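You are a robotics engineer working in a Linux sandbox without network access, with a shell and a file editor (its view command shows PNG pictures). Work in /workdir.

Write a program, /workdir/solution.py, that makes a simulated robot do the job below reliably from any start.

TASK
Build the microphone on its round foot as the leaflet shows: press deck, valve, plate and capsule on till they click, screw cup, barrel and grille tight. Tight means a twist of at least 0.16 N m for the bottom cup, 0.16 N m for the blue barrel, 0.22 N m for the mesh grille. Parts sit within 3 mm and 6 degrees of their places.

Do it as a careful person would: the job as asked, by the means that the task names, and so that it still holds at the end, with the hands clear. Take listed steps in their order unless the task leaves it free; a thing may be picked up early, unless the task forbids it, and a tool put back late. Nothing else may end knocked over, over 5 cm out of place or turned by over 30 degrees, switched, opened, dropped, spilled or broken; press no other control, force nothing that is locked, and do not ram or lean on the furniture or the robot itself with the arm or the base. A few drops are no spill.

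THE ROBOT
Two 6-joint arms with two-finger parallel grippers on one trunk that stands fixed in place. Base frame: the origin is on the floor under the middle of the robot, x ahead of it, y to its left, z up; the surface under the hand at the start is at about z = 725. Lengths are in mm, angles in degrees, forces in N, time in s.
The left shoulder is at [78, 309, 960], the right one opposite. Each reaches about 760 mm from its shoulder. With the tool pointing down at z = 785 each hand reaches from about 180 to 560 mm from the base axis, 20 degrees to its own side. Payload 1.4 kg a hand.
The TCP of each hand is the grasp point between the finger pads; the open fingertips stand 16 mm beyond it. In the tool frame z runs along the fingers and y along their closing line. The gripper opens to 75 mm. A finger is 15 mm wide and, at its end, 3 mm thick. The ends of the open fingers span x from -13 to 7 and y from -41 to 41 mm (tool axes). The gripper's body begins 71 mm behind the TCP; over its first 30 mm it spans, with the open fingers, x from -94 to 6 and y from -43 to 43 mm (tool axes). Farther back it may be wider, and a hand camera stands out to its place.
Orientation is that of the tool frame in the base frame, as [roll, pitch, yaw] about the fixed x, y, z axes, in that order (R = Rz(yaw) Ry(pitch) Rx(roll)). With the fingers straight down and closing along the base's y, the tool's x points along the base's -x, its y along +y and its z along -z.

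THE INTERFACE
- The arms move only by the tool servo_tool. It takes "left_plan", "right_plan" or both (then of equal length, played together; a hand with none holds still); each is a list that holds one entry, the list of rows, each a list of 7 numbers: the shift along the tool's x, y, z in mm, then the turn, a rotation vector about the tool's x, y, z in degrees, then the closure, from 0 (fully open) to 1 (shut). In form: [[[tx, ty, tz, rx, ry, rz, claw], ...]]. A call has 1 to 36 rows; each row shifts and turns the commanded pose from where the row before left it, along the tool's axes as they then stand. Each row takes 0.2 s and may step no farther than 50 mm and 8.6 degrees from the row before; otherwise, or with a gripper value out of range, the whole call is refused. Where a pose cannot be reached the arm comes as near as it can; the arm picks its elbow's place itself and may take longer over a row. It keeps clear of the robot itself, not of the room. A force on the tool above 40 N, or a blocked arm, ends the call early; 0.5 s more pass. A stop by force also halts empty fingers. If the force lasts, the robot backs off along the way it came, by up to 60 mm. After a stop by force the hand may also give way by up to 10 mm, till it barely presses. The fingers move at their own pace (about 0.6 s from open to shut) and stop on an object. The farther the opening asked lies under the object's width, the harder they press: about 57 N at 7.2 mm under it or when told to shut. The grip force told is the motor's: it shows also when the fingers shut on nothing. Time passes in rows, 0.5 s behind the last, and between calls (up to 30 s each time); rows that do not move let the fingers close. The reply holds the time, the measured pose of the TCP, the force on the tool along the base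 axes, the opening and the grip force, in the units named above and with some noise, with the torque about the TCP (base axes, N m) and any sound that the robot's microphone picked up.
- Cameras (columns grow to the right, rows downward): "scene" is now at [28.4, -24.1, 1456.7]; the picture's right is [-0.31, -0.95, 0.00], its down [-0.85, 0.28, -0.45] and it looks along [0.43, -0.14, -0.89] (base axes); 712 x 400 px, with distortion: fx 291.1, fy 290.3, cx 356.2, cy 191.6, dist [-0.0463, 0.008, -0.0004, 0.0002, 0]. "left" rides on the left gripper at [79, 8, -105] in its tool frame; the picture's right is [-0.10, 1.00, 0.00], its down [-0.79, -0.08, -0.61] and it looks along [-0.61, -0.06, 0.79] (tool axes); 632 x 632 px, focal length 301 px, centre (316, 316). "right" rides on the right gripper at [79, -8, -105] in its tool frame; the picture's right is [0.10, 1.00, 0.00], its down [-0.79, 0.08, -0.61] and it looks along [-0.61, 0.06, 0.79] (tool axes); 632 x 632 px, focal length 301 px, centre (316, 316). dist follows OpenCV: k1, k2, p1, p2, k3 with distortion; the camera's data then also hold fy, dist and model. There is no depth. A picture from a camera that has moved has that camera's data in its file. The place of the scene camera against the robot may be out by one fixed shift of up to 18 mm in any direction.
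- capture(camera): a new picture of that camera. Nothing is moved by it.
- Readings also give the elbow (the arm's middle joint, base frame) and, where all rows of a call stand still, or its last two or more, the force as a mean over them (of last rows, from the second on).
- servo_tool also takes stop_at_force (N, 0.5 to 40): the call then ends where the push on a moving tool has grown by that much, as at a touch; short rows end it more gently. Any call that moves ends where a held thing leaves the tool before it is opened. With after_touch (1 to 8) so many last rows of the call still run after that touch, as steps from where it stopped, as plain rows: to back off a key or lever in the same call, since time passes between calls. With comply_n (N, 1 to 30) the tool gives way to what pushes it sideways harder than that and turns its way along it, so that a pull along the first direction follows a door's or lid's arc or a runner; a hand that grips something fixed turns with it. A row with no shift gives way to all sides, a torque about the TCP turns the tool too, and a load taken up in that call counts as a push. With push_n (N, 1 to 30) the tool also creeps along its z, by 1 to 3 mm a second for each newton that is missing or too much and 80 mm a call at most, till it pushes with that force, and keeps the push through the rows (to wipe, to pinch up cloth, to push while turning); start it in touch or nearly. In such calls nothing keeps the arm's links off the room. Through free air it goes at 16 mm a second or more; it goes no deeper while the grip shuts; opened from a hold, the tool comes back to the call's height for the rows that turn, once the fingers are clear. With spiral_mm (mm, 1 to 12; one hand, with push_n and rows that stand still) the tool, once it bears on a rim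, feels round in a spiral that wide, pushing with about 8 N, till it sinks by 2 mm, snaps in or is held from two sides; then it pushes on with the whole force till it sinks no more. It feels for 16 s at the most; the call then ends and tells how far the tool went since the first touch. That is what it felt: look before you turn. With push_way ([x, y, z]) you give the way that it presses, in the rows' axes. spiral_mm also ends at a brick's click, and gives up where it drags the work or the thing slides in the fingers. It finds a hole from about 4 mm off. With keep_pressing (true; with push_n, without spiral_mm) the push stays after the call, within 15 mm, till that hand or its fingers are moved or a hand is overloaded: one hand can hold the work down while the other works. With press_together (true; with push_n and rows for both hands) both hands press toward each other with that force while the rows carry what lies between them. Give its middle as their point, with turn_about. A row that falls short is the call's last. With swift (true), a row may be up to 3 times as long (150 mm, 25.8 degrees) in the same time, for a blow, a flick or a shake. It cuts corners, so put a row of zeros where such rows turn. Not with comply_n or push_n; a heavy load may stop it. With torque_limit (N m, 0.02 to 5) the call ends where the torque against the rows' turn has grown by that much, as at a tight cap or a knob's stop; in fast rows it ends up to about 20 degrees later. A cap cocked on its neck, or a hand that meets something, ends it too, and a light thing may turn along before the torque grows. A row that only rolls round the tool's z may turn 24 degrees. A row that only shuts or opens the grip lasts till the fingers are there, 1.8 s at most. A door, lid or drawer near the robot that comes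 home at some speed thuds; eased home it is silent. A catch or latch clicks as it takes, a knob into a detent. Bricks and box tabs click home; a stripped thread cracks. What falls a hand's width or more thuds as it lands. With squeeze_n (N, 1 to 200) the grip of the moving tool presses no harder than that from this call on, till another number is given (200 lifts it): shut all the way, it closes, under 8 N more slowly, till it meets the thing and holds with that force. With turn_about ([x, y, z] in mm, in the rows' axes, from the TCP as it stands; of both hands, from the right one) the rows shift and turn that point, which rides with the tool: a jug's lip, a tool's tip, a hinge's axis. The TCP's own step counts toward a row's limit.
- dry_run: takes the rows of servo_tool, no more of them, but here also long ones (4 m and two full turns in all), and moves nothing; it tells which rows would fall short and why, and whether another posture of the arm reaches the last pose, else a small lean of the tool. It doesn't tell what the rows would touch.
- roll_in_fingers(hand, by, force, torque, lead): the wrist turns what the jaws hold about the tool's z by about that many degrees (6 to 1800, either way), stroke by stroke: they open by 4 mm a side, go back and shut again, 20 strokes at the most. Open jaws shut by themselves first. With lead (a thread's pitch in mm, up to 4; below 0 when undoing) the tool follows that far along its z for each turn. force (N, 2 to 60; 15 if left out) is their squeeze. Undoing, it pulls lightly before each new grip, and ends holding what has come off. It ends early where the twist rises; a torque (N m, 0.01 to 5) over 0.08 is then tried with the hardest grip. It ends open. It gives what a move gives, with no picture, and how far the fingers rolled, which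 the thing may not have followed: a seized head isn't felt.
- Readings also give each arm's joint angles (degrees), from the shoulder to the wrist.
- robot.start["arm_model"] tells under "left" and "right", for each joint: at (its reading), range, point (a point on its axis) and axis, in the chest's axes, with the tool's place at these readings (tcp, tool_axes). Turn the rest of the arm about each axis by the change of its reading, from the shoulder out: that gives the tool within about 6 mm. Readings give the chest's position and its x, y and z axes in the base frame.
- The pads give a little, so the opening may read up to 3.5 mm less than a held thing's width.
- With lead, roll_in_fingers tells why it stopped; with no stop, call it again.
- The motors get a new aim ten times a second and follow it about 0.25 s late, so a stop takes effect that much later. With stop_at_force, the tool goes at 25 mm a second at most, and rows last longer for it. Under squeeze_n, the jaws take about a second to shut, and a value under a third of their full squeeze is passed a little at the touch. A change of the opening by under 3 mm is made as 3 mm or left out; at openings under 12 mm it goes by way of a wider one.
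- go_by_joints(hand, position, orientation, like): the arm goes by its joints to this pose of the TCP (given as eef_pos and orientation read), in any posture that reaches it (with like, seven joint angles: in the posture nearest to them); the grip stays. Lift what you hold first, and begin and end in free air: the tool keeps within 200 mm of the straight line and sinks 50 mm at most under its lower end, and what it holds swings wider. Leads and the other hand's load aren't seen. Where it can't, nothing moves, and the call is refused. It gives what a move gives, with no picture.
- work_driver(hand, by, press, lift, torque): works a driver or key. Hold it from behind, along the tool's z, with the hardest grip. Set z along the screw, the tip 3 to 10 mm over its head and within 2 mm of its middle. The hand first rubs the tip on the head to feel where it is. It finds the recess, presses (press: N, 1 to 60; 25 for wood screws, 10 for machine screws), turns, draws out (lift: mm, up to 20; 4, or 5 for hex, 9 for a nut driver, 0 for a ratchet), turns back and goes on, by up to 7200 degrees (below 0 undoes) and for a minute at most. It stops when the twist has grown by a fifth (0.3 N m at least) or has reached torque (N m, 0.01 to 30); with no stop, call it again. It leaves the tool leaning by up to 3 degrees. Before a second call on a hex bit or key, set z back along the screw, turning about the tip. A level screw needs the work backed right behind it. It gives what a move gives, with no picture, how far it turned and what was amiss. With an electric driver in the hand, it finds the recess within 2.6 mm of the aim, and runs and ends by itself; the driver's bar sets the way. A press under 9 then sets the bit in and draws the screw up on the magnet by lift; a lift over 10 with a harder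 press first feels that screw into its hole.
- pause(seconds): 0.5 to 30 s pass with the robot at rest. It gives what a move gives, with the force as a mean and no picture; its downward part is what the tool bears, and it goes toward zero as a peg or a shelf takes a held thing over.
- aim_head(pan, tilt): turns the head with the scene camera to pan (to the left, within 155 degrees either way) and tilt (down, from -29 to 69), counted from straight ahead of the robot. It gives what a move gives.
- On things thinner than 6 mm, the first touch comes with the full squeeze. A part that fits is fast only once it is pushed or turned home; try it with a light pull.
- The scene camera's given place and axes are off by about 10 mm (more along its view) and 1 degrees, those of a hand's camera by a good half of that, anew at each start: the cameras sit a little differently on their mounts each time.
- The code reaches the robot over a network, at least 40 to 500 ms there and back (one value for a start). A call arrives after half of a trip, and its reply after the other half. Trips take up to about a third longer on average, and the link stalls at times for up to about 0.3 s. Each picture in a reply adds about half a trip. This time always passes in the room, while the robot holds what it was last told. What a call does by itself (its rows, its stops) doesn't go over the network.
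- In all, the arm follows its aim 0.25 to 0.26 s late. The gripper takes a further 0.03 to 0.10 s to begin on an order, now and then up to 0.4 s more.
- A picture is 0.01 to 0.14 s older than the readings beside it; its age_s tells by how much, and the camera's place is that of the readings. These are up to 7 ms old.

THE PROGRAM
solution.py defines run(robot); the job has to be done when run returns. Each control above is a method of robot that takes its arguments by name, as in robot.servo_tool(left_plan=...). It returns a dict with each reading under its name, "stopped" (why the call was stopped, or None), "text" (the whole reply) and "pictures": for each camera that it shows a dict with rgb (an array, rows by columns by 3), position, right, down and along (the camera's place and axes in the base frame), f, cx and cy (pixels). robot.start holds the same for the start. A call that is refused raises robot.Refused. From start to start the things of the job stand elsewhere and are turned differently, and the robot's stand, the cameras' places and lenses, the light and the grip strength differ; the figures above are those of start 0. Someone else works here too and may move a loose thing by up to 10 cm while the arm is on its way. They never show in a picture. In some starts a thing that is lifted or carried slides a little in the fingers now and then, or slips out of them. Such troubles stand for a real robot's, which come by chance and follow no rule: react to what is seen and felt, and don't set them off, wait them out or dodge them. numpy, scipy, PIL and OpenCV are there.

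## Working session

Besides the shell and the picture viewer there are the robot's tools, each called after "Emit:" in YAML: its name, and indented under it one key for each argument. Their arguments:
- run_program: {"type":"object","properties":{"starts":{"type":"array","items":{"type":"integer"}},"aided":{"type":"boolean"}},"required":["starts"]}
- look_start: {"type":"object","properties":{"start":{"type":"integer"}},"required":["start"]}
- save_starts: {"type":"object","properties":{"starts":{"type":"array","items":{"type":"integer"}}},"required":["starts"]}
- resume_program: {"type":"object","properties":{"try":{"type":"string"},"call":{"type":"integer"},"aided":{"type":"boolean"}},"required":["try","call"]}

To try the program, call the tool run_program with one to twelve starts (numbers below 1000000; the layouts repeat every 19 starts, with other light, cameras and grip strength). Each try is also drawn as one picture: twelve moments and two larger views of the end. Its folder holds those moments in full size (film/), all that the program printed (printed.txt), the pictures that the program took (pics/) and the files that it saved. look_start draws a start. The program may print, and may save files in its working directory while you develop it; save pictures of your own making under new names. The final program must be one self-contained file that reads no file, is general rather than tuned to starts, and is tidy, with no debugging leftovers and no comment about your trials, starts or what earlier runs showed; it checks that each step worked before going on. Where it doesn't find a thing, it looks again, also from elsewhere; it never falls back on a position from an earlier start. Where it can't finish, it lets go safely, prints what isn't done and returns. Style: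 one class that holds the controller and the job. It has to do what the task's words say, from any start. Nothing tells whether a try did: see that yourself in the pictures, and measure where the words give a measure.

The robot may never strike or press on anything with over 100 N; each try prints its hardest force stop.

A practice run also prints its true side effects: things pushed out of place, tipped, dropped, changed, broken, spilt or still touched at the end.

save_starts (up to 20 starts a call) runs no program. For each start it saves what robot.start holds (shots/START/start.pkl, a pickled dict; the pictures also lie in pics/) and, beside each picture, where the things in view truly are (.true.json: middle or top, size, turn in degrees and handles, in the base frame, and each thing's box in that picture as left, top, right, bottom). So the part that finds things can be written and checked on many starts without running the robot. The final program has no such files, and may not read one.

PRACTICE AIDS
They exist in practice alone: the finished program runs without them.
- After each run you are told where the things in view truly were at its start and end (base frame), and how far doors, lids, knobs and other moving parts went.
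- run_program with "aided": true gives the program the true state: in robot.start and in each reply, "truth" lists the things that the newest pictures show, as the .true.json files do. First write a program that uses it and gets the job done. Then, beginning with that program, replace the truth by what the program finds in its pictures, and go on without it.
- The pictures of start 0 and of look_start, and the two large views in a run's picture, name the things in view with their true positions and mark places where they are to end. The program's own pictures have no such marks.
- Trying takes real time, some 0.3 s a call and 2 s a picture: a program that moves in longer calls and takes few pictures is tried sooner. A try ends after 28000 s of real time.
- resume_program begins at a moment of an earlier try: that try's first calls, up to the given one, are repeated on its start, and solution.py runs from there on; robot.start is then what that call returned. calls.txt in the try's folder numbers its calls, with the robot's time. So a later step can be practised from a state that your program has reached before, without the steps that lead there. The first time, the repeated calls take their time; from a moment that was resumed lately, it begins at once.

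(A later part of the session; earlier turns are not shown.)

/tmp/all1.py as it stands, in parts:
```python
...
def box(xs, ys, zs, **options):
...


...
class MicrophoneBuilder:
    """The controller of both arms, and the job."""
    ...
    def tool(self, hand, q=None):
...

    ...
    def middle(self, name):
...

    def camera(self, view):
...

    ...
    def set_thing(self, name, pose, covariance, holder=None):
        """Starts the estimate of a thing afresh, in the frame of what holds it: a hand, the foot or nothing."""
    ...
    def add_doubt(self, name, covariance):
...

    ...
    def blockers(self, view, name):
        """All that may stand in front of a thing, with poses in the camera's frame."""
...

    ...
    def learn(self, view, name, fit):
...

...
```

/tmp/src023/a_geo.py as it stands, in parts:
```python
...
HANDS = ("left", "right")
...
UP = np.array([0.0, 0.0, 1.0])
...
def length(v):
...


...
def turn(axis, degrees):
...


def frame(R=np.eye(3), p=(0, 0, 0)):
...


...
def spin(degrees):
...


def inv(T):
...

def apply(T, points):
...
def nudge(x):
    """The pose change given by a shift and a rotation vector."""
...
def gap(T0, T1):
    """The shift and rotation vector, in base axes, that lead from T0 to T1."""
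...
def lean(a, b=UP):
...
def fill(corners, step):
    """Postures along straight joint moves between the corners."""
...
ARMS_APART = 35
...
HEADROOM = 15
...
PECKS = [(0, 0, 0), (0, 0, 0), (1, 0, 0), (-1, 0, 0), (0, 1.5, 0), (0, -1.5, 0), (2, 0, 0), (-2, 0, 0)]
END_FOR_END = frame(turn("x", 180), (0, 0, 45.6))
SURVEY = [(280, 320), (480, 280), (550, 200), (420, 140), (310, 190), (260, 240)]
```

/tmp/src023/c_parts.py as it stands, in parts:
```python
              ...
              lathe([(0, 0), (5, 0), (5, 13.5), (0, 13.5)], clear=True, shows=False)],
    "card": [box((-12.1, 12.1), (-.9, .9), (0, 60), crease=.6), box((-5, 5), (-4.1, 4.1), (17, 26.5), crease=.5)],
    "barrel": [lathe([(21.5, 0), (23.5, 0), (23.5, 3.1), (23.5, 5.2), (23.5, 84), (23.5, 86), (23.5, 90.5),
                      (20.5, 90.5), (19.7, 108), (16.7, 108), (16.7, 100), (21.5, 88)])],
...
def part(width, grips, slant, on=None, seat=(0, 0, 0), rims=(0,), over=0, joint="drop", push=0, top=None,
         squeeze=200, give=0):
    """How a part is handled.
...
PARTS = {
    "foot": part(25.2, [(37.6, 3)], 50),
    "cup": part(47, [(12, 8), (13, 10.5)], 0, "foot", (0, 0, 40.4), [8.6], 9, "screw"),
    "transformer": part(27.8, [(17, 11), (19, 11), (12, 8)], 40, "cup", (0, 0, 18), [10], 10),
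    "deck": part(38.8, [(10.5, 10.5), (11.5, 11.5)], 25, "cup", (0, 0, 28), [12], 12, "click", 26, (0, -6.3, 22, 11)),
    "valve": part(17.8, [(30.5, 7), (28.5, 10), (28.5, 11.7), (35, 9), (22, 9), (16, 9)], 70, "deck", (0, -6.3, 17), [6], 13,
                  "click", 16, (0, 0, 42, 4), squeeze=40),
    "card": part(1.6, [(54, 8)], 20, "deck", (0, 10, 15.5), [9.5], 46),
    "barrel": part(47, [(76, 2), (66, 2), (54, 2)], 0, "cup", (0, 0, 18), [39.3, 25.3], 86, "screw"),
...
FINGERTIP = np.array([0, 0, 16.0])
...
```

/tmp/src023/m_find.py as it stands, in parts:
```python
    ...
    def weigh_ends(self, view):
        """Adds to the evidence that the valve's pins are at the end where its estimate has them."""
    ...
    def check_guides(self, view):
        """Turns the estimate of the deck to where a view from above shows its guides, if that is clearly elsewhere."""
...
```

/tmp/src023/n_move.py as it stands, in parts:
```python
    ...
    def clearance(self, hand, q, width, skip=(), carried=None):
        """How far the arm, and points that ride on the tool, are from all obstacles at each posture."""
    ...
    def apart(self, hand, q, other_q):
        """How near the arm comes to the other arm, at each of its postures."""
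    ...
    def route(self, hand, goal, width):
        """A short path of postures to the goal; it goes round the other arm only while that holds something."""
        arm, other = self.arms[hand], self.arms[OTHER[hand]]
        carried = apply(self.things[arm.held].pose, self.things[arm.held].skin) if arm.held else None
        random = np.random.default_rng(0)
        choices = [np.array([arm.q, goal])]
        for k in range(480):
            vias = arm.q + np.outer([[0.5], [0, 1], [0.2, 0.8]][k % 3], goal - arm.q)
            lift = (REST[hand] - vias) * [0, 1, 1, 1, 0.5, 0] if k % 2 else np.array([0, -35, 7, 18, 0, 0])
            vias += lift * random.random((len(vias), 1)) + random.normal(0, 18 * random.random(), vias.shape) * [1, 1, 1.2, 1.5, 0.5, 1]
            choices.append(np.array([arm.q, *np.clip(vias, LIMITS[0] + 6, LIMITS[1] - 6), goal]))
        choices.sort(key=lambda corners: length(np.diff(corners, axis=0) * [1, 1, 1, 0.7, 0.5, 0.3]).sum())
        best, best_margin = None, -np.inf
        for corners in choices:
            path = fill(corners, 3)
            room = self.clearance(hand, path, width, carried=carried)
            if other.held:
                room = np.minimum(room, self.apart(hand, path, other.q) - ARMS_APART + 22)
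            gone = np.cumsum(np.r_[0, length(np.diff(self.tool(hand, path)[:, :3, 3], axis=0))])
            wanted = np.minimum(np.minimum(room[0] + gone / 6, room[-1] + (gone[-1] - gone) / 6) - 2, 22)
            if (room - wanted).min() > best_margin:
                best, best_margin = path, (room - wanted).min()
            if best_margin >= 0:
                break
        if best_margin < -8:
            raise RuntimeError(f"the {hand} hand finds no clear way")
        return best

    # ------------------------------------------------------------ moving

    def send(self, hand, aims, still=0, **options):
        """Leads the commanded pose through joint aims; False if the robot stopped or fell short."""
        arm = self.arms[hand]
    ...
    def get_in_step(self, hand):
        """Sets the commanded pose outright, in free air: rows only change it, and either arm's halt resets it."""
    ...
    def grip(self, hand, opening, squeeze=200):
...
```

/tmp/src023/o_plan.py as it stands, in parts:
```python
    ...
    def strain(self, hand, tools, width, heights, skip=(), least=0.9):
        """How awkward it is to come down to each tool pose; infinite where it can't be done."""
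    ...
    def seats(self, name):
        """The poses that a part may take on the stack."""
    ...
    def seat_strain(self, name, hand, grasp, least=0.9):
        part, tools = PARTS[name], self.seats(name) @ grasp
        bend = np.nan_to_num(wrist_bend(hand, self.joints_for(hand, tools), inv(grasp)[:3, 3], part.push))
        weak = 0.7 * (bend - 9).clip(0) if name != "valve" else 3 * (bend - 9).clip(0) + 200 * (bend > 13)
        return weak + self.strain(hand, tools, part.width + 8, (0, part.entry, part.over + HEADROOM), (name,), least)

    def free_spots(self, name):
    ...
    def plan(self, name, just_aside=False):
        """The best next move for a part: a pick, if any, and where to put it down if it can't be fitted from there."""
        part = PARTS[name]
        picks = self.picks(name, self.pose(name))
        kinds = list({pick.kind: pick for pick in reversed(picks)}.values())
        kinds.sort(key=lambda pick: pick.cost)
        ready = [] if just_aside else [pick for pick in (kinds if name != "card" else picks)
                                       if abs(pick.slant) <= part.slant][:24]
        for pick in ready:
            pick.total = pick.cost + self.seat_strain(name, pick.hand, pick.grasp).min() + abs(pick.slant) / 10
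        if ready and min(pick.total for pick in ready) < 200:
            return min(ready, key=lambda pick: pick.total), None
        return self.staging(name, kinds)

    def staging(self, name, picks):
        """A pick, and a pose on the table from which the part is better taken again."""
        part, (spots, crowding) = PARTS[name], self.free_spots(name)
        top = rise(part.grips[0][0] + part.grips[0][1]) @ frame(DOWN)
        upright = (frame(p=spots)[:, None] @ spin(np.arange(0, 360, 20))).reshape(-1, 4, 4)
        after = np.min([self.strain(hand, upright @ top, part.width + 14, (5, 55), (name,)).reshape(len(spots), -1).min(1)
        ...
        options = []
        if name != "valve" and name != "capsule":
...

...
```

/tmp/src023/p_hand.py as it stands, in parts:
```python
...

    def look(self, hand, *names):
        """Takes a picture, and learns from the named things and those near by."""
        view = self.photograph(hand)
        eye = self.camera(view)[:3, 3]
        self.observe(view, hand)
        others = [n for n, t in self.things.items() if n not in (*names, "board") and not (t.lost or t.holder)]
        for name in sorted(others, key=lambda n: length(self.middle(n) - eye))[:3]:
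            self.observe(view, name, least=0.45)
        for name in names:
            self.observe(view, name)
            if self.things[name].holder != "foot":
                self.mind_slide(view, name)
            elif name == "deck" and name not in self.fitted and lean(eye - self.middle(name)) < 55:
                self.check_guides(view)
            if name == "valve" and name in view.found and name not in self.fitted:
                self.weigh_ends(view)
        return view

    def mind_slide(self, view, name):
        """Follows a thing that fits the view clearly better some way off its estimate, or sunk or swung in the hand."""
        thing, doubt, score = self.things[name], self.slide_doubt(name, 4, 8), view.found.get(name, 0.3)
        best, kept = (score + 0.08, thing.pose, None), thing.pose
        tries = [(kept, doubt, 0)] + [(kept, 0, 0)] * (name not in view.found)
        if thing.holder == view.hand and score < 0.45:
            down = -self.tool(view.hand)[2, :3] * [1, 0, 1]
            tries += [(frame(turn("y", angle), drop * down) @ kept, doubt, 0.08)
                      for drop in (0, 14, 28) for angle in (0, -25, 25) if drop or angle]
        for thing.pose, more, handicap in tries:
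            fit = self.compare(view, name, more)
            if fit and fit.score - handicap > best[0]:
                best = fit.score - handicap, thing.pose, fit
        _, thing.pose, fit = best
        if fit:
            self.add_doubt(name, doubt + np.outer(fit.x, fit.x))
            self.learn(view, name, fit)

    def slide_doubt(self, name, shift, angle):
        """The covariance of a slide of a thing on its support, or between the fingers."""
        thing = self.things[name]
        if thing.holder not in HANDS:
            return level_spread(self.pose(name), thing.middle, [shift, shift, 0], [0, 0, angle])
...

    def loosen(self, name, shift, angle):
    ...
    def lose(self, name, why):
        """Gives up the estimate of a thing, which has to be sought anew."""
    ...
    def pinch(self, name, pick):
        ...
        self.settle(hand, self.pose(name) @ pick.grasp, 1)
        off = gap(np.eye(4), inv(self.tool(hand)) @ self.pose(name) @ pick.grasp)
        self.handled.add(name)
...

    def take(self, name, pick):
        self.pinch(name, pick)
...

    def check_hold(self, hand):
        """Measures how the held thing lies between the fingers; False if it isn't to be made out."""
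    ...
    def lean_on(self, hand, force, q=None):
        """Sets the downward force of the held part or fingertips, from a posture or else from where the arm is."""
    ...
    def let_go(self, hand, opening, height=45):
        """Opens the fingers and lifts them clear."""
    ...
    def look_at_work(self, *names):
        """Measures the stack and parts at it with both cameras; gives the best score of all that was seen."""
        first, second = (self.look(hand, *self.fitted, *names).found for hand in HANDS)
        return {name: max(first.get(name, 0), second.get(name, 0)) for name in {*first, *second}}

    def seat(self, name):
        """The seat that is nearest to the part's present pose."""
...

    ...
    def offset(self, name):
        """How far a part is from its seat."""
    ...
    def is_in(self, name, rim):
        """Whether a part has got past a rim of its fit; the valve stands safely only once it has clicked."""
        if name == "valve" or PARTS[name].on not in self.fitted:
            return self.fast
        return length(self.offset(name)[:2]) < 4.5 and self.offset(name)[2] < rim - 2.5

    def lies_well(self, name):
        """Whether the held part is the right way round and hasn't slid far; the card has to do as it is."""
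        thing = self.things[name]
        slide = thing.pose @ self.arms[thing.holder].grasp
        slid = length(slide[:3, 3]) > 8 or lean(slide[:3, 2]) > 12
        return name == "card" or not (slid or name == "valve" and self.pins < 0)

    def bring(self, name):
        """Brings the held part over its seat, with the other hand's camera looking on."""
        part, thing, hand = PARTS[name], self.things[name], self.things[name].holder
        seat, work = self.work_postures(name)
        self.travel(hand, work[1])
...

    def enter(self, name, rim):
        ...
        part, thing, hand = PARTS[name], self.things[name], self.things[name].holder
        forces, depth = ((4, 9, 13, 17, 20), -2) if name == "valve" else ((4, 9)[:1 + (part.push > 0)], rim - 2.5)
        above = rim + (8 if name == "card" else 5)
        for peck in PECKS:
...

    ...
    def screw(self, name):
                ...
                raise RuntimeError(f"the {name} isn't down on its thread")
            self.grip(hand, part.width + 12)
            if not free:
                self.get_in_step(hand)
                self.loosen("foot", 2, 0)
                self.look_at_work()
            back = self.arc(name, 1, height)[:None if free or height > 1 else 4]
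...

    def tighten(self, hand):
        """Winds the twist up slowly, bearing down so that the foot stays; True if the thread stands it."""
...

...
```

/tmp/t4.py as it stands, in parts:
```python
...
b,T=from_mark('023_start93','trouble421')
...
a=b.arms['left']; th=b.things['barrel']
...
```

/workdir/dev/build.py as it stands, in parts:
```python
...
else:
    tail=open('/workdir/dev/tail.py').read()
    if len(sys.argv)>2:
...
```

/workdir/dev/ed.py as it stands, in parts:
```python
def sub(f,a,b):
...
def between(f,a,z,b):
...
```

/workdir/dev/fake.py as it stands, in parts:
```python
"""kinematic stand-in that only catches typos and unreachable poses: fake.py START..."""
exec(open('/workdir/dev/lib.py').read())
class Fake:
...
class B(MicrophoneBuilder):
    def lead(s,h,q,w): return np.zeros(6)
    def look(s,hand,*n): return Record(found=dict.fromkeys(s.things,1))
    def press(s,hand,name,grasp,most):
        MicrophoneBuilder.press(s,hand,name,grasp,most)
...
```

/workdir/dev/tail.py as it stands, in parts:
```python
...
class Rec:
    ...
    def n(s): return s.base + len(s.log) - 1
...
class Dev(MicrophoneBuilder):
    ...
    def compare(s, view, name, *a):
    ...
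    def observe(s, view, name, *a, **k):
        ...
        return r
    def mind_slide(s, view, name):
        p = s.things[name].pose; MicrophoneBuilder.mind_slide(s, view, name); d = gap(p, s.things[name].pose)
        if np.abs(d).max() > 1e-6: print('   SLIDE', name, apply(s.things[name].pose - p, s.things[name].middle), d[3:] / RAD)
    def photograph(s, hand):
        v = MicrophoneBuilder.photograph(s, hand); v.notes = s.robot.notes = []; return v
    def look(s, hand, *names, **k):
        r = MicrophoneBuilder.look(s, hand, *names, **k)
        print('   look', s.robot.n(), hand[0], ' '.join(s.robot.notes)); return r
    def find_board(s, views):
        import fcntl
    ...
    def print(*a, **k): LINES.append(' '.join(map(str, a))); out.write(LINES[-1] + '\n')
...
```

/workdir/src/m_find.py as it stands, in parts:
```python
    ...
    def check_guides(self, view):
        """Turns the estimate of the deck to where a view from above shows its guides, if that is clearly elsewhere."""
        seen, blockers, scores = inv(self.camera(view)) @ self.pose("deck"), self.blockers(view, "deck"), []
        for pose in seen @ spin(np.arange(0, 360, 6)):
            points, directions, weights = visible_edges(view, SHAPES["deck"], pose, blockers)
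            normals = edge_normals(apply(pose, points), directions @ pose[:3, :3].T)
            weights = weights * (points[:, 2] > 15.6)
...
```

View /tmp/a.png

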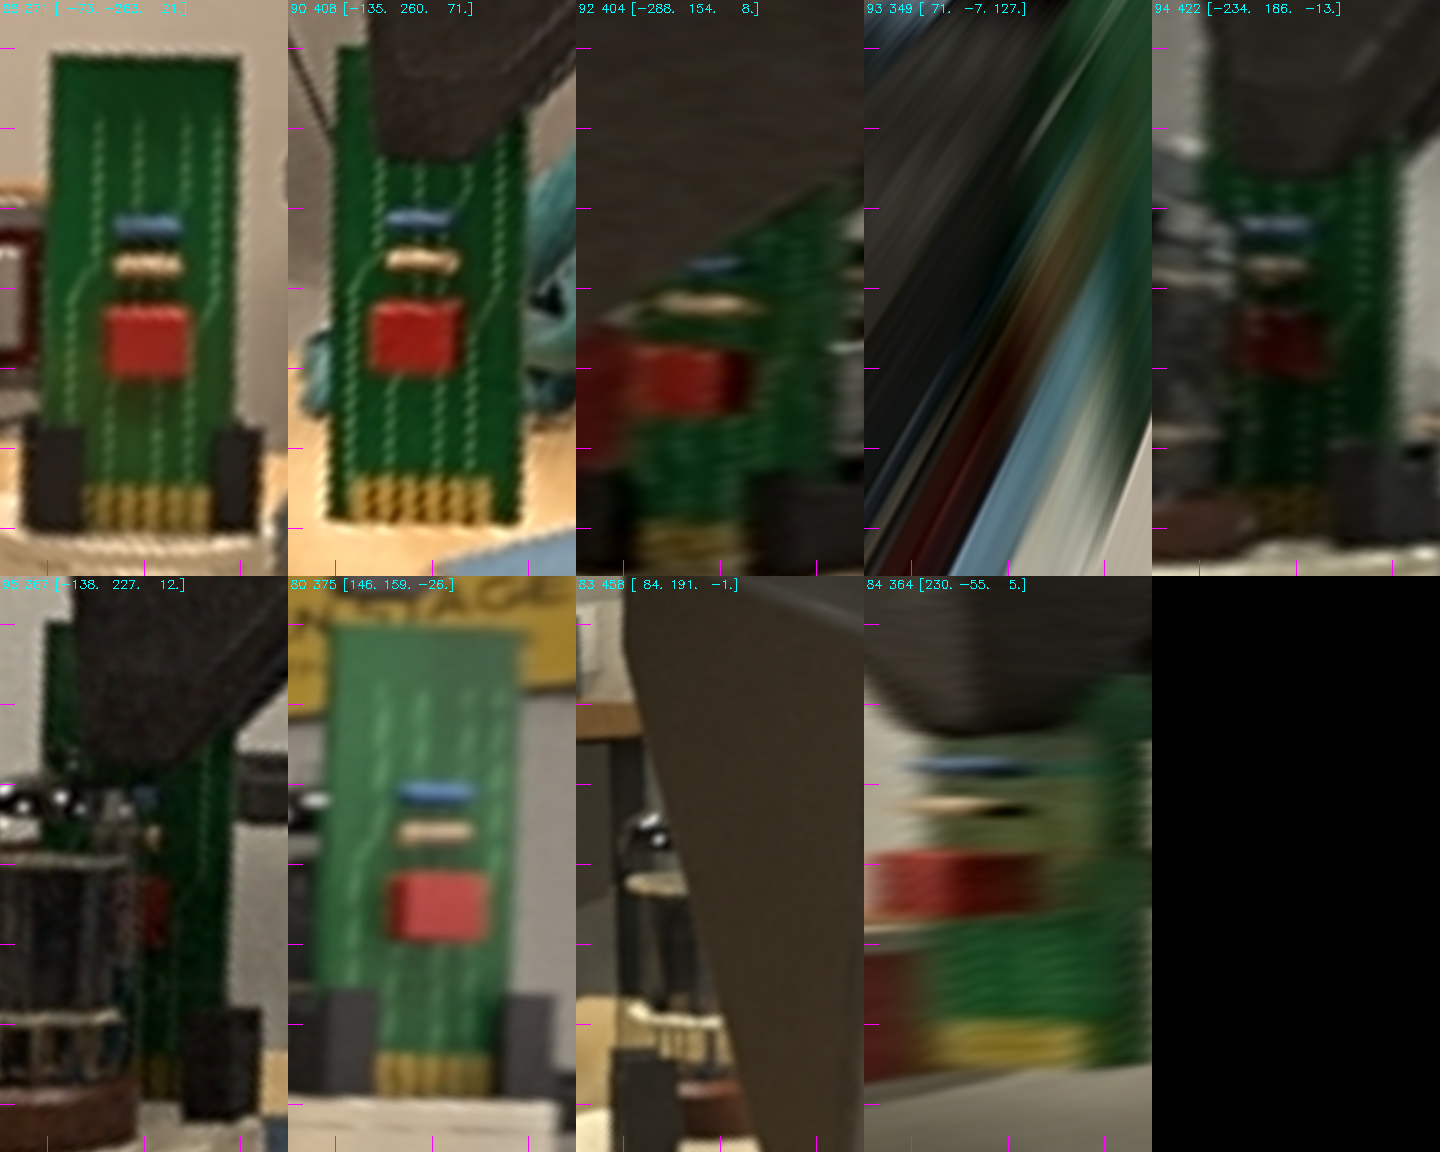

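```bash
cd /workdir; for r in runs/02[23]_start*; do grep -q "entered card" $r/full.txt && echo "${r:14} $(grep -h "rel \(dipped\|entered\|wiggled\|left\) card" $r/full.txt | sed 's/ *rel \(.\)[a-z]* card \(\[[^]]*\]\).*/\1\2/; s/  */ /g' | tr '\n' ' ')"; done; for s in 88 90 92 94; do grep -h "rel .* windscreen\|truth windscreen" runs/023_start$s/full.txt | sed 's/  */ /g' | cut -c1-125; echo; done
```

```text
76 d[-0.31 -0.5 13.06] e[-1.81 -0.49 11.22] d[-2.67 -0.12 10.8 ] 
78 d[ 0.25 -0.13 12.85] e[ 2.63 -0.33 11. ] d[ 1.18 -0.43 11.26] 
79 d[-0.77 0.34 11.89] e[0.06 0.34 7.12] d[0.15 0.27 0.04] l[ 0.58 -0.41 0.54] 
80 d[ 0.16 -0.92 11.73] e[-1.23 -0.66 6.06] d[-0.77 -0.21 0.43] l[0.07 0.23 1.36] 
82 d[ 1.18 -0.28 11.6 ] e[ 1.47 0.17 10.9 ] d[ 2.19 0.24 10.8 ] 
83 d[ 0.76 -1.43 11.39] e[ 0.96 -0.91 10.91] d[ 1.32 -0.28 9.74] l[ 6.1 -0.54 2.95] d[-0.37 0.71 -0.16] d[-0.28 -0.58 -0.83] 
84 d[-0.22 -0.54 11.8 ] e[-1.72 0.35 7.59] d[-0.47 0.03 0.8 ] l[ 2.11 -0.22 -0.31] 
86 d[-0.04 -0.14 12.23] e[0.67 0.46 7.69] d[1.32 0.8 3.59] l[-0.34 -0.75 2.88] d[0.47 0.15 1.79] l[ 0.52 -0.96 0.47] 
87 d[ 0.1 -0.14 13.31] w[ 0.33 0.4 11.59] d[ 0. -0.17 13.54] w[ 0.43 0.8 11.69] d[ 0.72 -0.52 12.59] e[ 0.83 -0.06 6.24] d[0.26 0.04 2.3 ] l[-1.2 -0. 0.22] 
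88 d[ 0.52 -1.72 13.83] w[-0.72 -2.94 13.58] d[0.2 0.32 7.68] e[-0.08 -0.07 5.94] w[-0.43 -0.19 1.41] l[ 0.41 -0.49 -0.02] 
90 d[-0.17 -0.28 7.22] e[-0.99 0.25 1.57] w[-0.06 0.47 -0.15] l[-0.57 0.37 0.33] 
91 d[12.04 -3.25 -2.95] d[1.03 0.08 8.79] e[0.33 0.85 6.6 ] w[1.42 0.55 6.4 ] l[0.8 1.41 4.87] 
92 d[-0.62 0.15 9.81] w[-0.67 0.19 9.73] d[ 1.43 -0.41 6.99] e[-0.67 -0.35 3.56] w[-1.04 -0. 3.63] l[-0.46 0.11 2.32] 
93 d[-0.46 -0.18 11.19] w[ 0.24 0.46 10.76] d[-2.63 -0.72 14.05] d[-0.07 0.14 8.61] e[-1.18 -0.1 2.52] w[-0.8 0.64 1.45] l[-0.19 0.3 1.43] 
94 d[-0.35 0.24 8.48] e[-0.86 0.07 3.87] w[0.13 0.22 0.47] l[ 0.88 1.62 -1.13] 
95 d[-0.24 -0.47 9.73] e[-1.01 0.45 2.78] w[-1.01 0.94 0.34] l[-0.52 0.28 0.55] 
 truth windscreen [459.0, -334.0, 819.0] yaw -90.0 tilt 0 [792.0, 846.0] {} | est [ 460.07 -341.57 819.99] tilt 0.4
 rel dipped windscreen [ 0.36 -0.39 36.37] tilt [0.39 0.31] t 2000.2 F [-1. -1.3 2.7] [0.01, 0.06, -0.01] w 56.1
 rel dipped windscreen [-0.8 0.11 35.36] tilt [1.13 0.6 ] t 2027.7 F [-1.4 -1.9 0.6] [0.02, 0.02, -0.02] w 56.1
 rel entered windscreen [-1.59 -0.72 30.08] tilt [7.06 1.84] t 2029.9 F [2.9 3.7 1.1] [-0.09, 0.0, 0.01] w 56.1
 rel pre-wiggle windscreen [-0.39 -0.19 -2.51] tilt [0.45 0. ] t 2036.0 F [0.6 0.6 8.4] [-0.02, 0.04, 0.01] w 57.8
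 rel wiggled windscreen [-1.05 -0.38 -3.53] tilt [0.55 0.03] t 2040.4 F [-1.2 -1.5 9.3] [0.01, -0.03, -0.01] w 57.8
 rel left windscreen [-0.75 -0.25 0.35] tilt [-0.14 -0.25] t 2044.7
 truth windscreen [301.0, -27.0, 931.0] yaw -31.0 tilt 0 [904.0, 958.0] {} | est [298.77 -32.98 931.34] tilt 0.4

 truth windscreen [332.0, -205.0, 807.0] yaw 27.0 tilt 0 [780.0, 834.0] {} | est [ 332.33 -210. 806.64] tilt 0.4
 rel dipped windscreen [-0.12 0.08 35.72] tilt [0.56 0.43] t 1697.1 F [-0.5 -2.6 0.5] [0.03, -0.02, 0.03] w 56.4
 rel dipped windscreen [ 0.15 -0.02 36.37] tilt [0.7 0.58] t 1712.8 F [-1.1 -0.8 2.3] [0.04, 0.02, 0.0] w 56.4
 rel pre-wiggle windscreen [-2.58 -2.18 30.93] tilt [0.26 0.28] t 1716.1 F [ 0.8 -0.1 3.1] [0.01, 0.01, -0.04] w 56.4
 rel wiggled windscreen [-5.33 -4.32 26.68] tilt [1.12 0.99] t 1720.5 F [0.4 0.3 2.5] [-0.02, 0.0, 0.03] w 56.4
 rel dipped windscreen [-0.08 -1.51 36.04] tilt [ 0.22 -0.1 ] t 1741.1 F [-0.6 -0.8 0.3] [-0.05, -0.02, 0.0] w 57.5
 rel entered windscreen [-0.14 -1.03 27.13] tilt [-3.84 -4.42] t 1743.3 F [1.8 0.6 1. ] [-0.01, 0.04, 0.04] w 58.1
 rel pre-wiggle windscreen [-0.78 -2.29 -0.55] tilt [0.3 0.35] t 1749.4 F [-0.5 -0.9 9.3] [0.05, 0.05, 0.02] w 58.1
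 rel wiggled windscreen [-1.17 -2.33 -2.09] tilt [0.39 0.35] t 1753.9 F [0.6 1.1 8.9] [0.03, 0.07, 0.0] w 57.8
 rel left windscreen [-0.58 -0.85 0.03] tilt [ 0.51 -0.11] t 1758.1
 truth windscreen [266.0, -25.0, 931.0] yaw 67.0 tilt 0 [904.0, 958.0] {} | est [264.85 -29.82 930.79] tilt 0.3

 truth windscreen [392.0, -237.0, 763.0] yaw -30.0 tilt 13 [728.0, 799.0] {} | est [ 390.45 -239.63 763.97] tilt 13.1
 rel dipped windscreen [-0.01 0.27 34.69] tilt [ 0.44 -0.21] t 1521.0 F [-1.7 -3.1 0.4] [0.0, -0.02, 0.01] w 56.6
 rel dipped windscreen [ 0.57 -0.22 37.26] tilt [0.25 0.25] t 1543.0 F [ 0.1 -0.9 1.4] [-0.03, 0.02, 0.0] w 56.6
 rel dipped windscreen [ 0.44 -0.2 35.44] tilt [ 0.28 -0.32] t 1560.2 F [-1.5 -2.2 0.5] [0.02, 0.0, -0.02] w 56.9
 rel entered windscreen [-1.33 0.64 31.69] tilt [ 2.26 -1.43] t 1562.4 F [1.3 2.7 1.9] [-0.04, 0.01, -0.02] w 59.0
 rel pre-wiggle windscreen [-0.91 -0.15 -0.25] tilt [0.08 0.01] t 1568.3 F [0.4 0.6 8.8] [0.05, 0.0, 0.01] w 59.0
 rel wiggled windscreen [-0.93 -0.14 -0.55] tilt [0.08 0.01] t 1572.5 F [-0.6 -0.3 8.6] [0.02, -0.02, 0.02] w 59.0
 rel left windscreen [-0.6 0.28 0.54] tilt [-0.44 -0.13] t 1576.5
 truth windscreen [274.0, -26.0, 931.0] yaw 23.0 tilt 0 [904.0, 958.0] {} | est [271.82 -27.34 930.9 ] tilt 0.3

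 truth windscreen [379.0, -383.0, 805.0] yaw -20.0 tilt 0 [778.0, 832.0] {} | est [ 382.22 -386.56 805.22] tilt 0.1
 rel dipped windscreen [-0.8 0.14 37.59] tilt [0.28 0.29] t 1588.4 F [-1.2 -1.2 1.3] [0.04, 0.0, 0.01] w 55.0
 rel dipped windscreen [ 0.27 0.47 36.33] tilt [0.36 0.2 ] t 1607.1 F [-1.7 -2.9 0.9] [0.0, 0.0, 0.01] w 55.0
 rel dipped windscreen [ 1.09 0.13 38.14] tilt [ 0.26 -0.14] t 1626.8 F [-1.4 -0.2 0.7] [-0.03, 0.01, 0.03] w 55.0
 rel dipped windscreen [-1.68 -0.66 36.04] tilt [-0.37 -0.22] t 1648.2 F [-1. -1.9 -0.2] [0.01, 0.02, -0.02] w 57.9
 rel entered windscreen [-1.68 -0.84 30.51] tilt [0.99 0.67] t 1650.3 F [0.7 0.4 2.2] [-0.05, 0.07, -0.04] w 57.9
 rel pre-wiggle windscreen [-1.26 -0.79 -1.34] tilt [0.5 0.23] t 1656.2 F [0.2 0. 9.8] [-0.02, 0.02, 0.03] w 57.9
 rel wiggled windscreen [-1.39 -0.88 -1.56] tilt [0.52 0.24] t 1660.5 F [ 0.9 1.7 10.3] [-0.03, 0.01, 0.0] w 57.9
 rel left windscreen [ 0.53 -0.05 0.67] tilt [-0.07 0.22] t 1664.4
 truth windscreen [269.0, -9.0, 931.0] yaw 44.0 tilt 0 [904.0, 958.0] {} | est [270.54 -9.62 932.01] tilt 0.4
```

```bash
cd /workdir; cat > /tmp/e6.py <<'EOF'
import sys; sys.path.insert(0,'/workdir/dev')
from ed import *
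# card model
between('c_parts.py','    "card": [box((-12.1','    "barrel": [lathe','''    "card": [box((-12.1, 12.1), (-.9, .9), (0, 60), crease=.6), box((-5, 5), (-4.1, 4.1), (20, 28)),
             box((-9, 9), (-1, 1), (0, 6), crease=.5),
             *(box((-4, 4), (-3.2, 3.2), (z - 1.2, z + 1.2), crease=.6) for z in (33.4, 38.4))],
''')
# looking
between('p_hand.py','    def look(self, hand, *names):','    def slide_doubt','''    def look(self, hand, *names):
        view = self.photograph(hand)
        self.study([view], names)
        return view

    def study(self, views, names):
        """Learns from the named things, and from those near by, in views of one moment."""
        others = [n for n, t in self.things.items() if n not in (*names, "board") and not (t.lost or t.holder)]
        for view in views:
            self.observe(view, view.hand)
            for name in sorted(others, key=lambda n: length(self.middle(n) - self.camera(view)[:3, 3]))[:3]:
                self.observe(view, name, least=0.45)
        for name in names:
            for view in sorted(views, key=lambda view: view.hand != self.things[name].holder):
                self.observe(view, name)
            if self.things[name].holder != "foot":
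                self.mind_slide(views, name)
            for view in views * (name not in self.fitted):
                if name == "deck" and self.things[name].holder == "foot":
                    self.check_guides(view)
                if name == "valve" and name in view.found:
                    self.weigh_ends(view)

    def slides(self, view, name):
        """The slides of a thing to try on a view: a pose to start from, its doubt and how unlikely it is.

        The card shows only its edge to the hand that holds it."""
        thing, doubt = self.things[name], self.slide_doubt(name, 4, 8)
        if name == "card" and thing.holder == view.hand:
            return []
        tries = [(thing.pose, doubt, 0)] + [(thing.pose, 0, 0)] * (name not in view.found)
        if thing.holder in HANDS and view.found.get(name, 0) < 0.45 and (thing.holder == view.hand or name == "card"):
            down = -self.tool(thing.holder)[2, :3] * [1, 0, 1]
            tries += [(frame(turn("y", angle), drop * down) @ thing.pose, doubt, 0.08)
                      for drop in (0, 14, 28) for angle in (0, -25, 25) if drop or angle]
        return tries

    def mind_slide(self, views, name):
        """Follows a thing that has slid, sunk or swung, if that fits the views together clearly better."""
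        thing = self.things[name]
        best = 0.08, thing.pose, None, None
        for view, (pose, doubt, handicap) in [(view, slide) for view in views for slide in self.slides(view, name)]:
            thing.pose = pose
            fit = self.compare(view, name, doubt)
            gain = fit.score - handicap - view.found.get(name, 0.3) if fit else 0
            for other in [other for other in views if other is not view and gain > 0.08]:
                thing.pose = pose @ nudge(fit.x)
                check = self.compare(other, name, self.slide_doubt(name, 1.5, 2))
                gain += (check.score if check else 0.3) - other.found.get(name, 0.3)
            if gain > best[0]:
                best = gain, pose, view, fit
        _, thing.pose, view, fit = best
        if fit:
            self.add_doubt(name, self.slide_doubt(name, 4, 8) + np.outer(fit.x, fit.x))
            self.learn(view, name, fit)
            for other in [other for other in views if other is not view]:
                self.observe(other, name)

''')
between('p_hand.py','        first, second = (self.look(hand','    def seat(self','''        views = [self.photograph(hand) for hand in HANDS]
        self.study(views, (*self.fitted, *names))
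        return {name: max(view.found.get(name, 0) for view in views) for view in views for name in view.found}

''')
sub('m_find.py','''self.blockers(view, "deck"), []
        for pose in seen @ spin(np.arange(0, 360, 6)):''','''self.blockers(view, "deck"), []
        if lean(inv(seen)[:3, 3] - 15 * UP) > 55:
            return
        for pose in seen @ spin(np.arange(0, 360, 6)):''')
# pinch
between('p_hand.py','        off = gap(np.eye(4), inv(self.tool(hand))','    def take(','''        if arm.force[2] > 7:
            self.lean_on(hand, 0)
        self.handled.add(name)
        before = self.tool(hand)
        width = self.grip(hand, (part.width - part.give) * (part.give > 0), part.squeeze)
        if not max(part.width - part.give - 5, 0.35) < width < part.width + 3:
            self.let_go(hand, pick.opening)
            self.lose(name, "isn't between the fingers")
        off = gap(np.eye(4), inv(self.tool(hand)) @ self.pose(name) @ pick.grasp)
        arm.taken_from, arm.grasp = self.pose(name), pick.grasp
        self.set_thing(name, nudge(off * [1, 0, 1, 0, 1, 0]) @ inv(pick.grasp), np.zeros((6, 6)), hand)
        self.loosen(name, 1.2 + length(gap(before, self.tool(hand))[:3]) / 3, 2)
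        arm.held, arm.held_width, arm.load_point = name, width, np.zeros(3)

''')
between('p_hand.py','''        if name == "valve" or PARTS[name].on not in self.fitted:''','    def bring','''        if name == "valve" or PARTS[name].on not in self.fitted:
            return self.fast
        return length(self.offset(name)[:2]) < 4.5 and self.offset(name)[2] < rim - (5 if name == "card" else 2.5)

    def lies_well(self, name):
        """Whether the held part is the right way round and about as it was meant to be gripped.

        The card has to do as it is. Fingertips that reach past the deck or the plate would bear on the rim below."""
        thing = self.things[name]
        slide = thing.pose @ self.arms[thing.holder].grasp
        slid = length(slide[:3, 3]) > 8 or lean(slide[:3, 2]) > 12
        deep = apply(inv(thing.pose), FINGERTIP)[2] < {"deck": 1, "plate": 5}.get(name, -np.inf)
        return name == "card" or not (slid or deep or name == "valve" and self.pins < 0)

''')
sub('p_hand.py','''        forces, depth = ((4, 9, 13, 17, 20), -2) if name == "valve" else ((4, 9)[:1 + (part.push > 0)], rim - 2.5)
''','''        forces = (4, 9, 13, 17, 20) if name == "valve" else (4, 9) if part.push else (4,)
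        depth = {"valve": -2, "card": 2}.get(name, rim - 2.5)
''')
# screwing
sub('p_hand.py','''            self.grip(hand, part.width + 12)
            if not free:
                self.get_in_step(hand)
                self.loosen("foot", 2, 0)
''','''            dragged = length(self.offset(name)[:2])
            free = free and dragged < 6
            self.grip(hand, part.width + 12)
            if not free:
                self.get_in_step(hand)
                self.loosen("foot", max(2, dragged), 0)
''')
# planning
sub('o_plan.py','''        return weak + self.strain(hand, tools, part.width + 8, (0, part.entry, part.over + HEADROOM), (name,), least)
''','''        askew = lean(self.seats(name)[:, :3, 1], GUIDES_FACE) / 5 * (name == "deck")
        skip = (name, "valve") if name == "card" else (name,)
        return weak + askew + self.strain(hand, tools, part.width + 8, (0, part.entry, part.over + HEADROOM), skip, least)
''')
sub('a_geo.py','END_FOR_END =','GUIDES_FACE = np.array([0.0, -1.0, 0.0])\nEND_FOR_END =')
between('o_plan.py','        ready = [] if just_aside','    def staging','''        ready = [] if just_aside else [pick for pick in (picks if name in ("card", "deck") else kinds)
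                                       if abs(pick.slant) <= part.slant][:80 if name == "deck" else 24]
        for pick in ready:
            pick.total = pick.cost + self.seat_strain(name, pick.hand, pick.grasp).min() + abs(pick.slant) / 10
        if ready and min(pick.total for pick in ready) < (400 if name == "card" else 200):
            return min(ready, key=lambda pick: pick.total), None
        return (None, None) if name == "card" else self.staging(name, kinds)

''')
sub('c_parts.py','"card": part(1.6, [(54, 8)], 20,','"card": part(1.6, [(54, 8)], 30,')
# routes
between('n_move.py','        best, best_margin = None, -np.inf','    # ------------------------------------------------------------ moving','''        best, best_margin = None, -np.inf
        for corners in choices + [None] * 300:
            if corners is None:
                vias = best[1:-1] if len(best) > 2 else best.mean(0, keepdims=True)
                corners = np.array([arm.q, *(vias + random.normal(0, 12 * random.random(), vias.shape)), goal])
            path = fill(corners, 3)
            room = self.clearance(hand, path, width, carried=carried)
            if other.held:
                room = np.minimum(room, self.apart(hand, path, other.q) - ARMS_APART + 22)
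            gone = np.cumsum(np.r_[0, length(np.diff(self.tool(hand, path)[:, :3, 3], axis=0))])
            wanted = np.minimum(np.minimum(room[0] + gone / 6, room[-1] + (gone[-1] - gone) / 6) - 2, 22)
            if (room - wanted).min() > best_margin:
                best, best_margin = corners, (room - wanted).min()
            if best_margin >= 0:
                break
        if best_margin < -10:
            raise RuntimeError(f"the {hand} hand finds no clear way")
        return fill(best, 3)

''')
T='/workdir/dev/tail.py'
sub(T,"def mind_slide(s, view, name):\n        p = s.things[name].pose; MicrophoneBuilder.mind_slide(s, view, name)","def mind_slide(s, view, name):\n        p = s.things[name].pose; MicrophoneBuilder.mind_slide(s, view, name)")
between(T,"    def photograph(s, hand):","    def find_board",'''    def photograph(s, hand):
        v = MicrophoneBuilder.photograph(s, hand); v.notes = []; v.no = s.robot.n(); return v
    def study(s, views, names):
        MicrophoneBuilder.study(s, views, names)
        for v in views: print('   look', v.no, v.hand[0], ' '.join(v.notes))
''')
sub('/workdir/dev/fake.py',"    def look(s,hand,*n): return Record(found=dict.fromkeys(s.things,1))\n","    def photograph(s,hand): return Record(found=dict.fromkeys(s.things,1))\n    def study(s,*a): pass\n")
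sub('/workdir/dev/fake.py',"    def tighten","    def check_hold(s,h):\n        if s.arms[h].held=='card': s.txt.append('deck%.0f'%lean(s.pose('deck')[:3,1],GUIDES_FACE))\n        return True\n    def tighten")
EOF
python /tmp/e6.py && cat >> /tmp/t4.py <<'EOF'
print('+++'); t=time.time(); p=b.route('left',goal,a.width); print(b.clearance('left',p,a.width,carried=carried),time.time()-t)
EOF
OMP_NUM_THREADS=1 python /tmp/t4.py 2>&1 | sed -n '/^+++/,$p'
```

```text
+++
[25.5  25.5  25.5  25.5  25.5  25.5  25.5  25.5  25.5  25.5  25.5  25.5  25.5  25.5  25.5  25.5  25.5  25.5  25.5  25.5  25.5  25.5  25.5  25.5  25.5  25.5  25.5  25.5  25.5  25.5  25.5  25.5  25.5
 25.5  25.5  25.5  25.5  25.5  25.5  25.5  25.5  25.5  25.5  25.5  25.5  18.19 21.53 22.8  19.83 16.98 19.61 21.75 23.39 24.5  17.3  17.61 18.48 19.9  21.89] 19.686753511428833
```

```bash
cd /workdir && ls src dev && wc -l src/* && ls runs | tail -12 && cat /tmp/j_all.py
```

```text
dev:
ba.py
base0.py
base1.py
build.py
ed.py
exp1.py
fake.py
lib.py
off.py
p_head.py
resurvey.py
shapes.py
show.sh
tail.py
vis.py
viz.py

src:
a_geo.py
b_solid.py
c_parts.py
d_vision.py
e_search.py
m_est.py
m_find.py
n_move.py
o_plan.py
p_hand.py
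r_job.py
z_run.py
   221 src/a_geo.py
   111 src/b_solid.py
   145 src/c_parts.py
   151 src/d_vision.py
    98 src/e_search.py
   251 src/m_est.py
   147 src/m_find.py
   221 src/n_move.py
   121 src/o_plan.py
   457 src/p_hand.py
   188 src/r_job.py
     4 src/z_run.py
  2115 total
022_start84
022_start85
022_start86
022_start87
023_start88
023_start89
023_start90
023_start91
023_start92
023_start93
023_start94
023_start95
def job(b):
    if not STATE: b.survey()
    b.resume()
```

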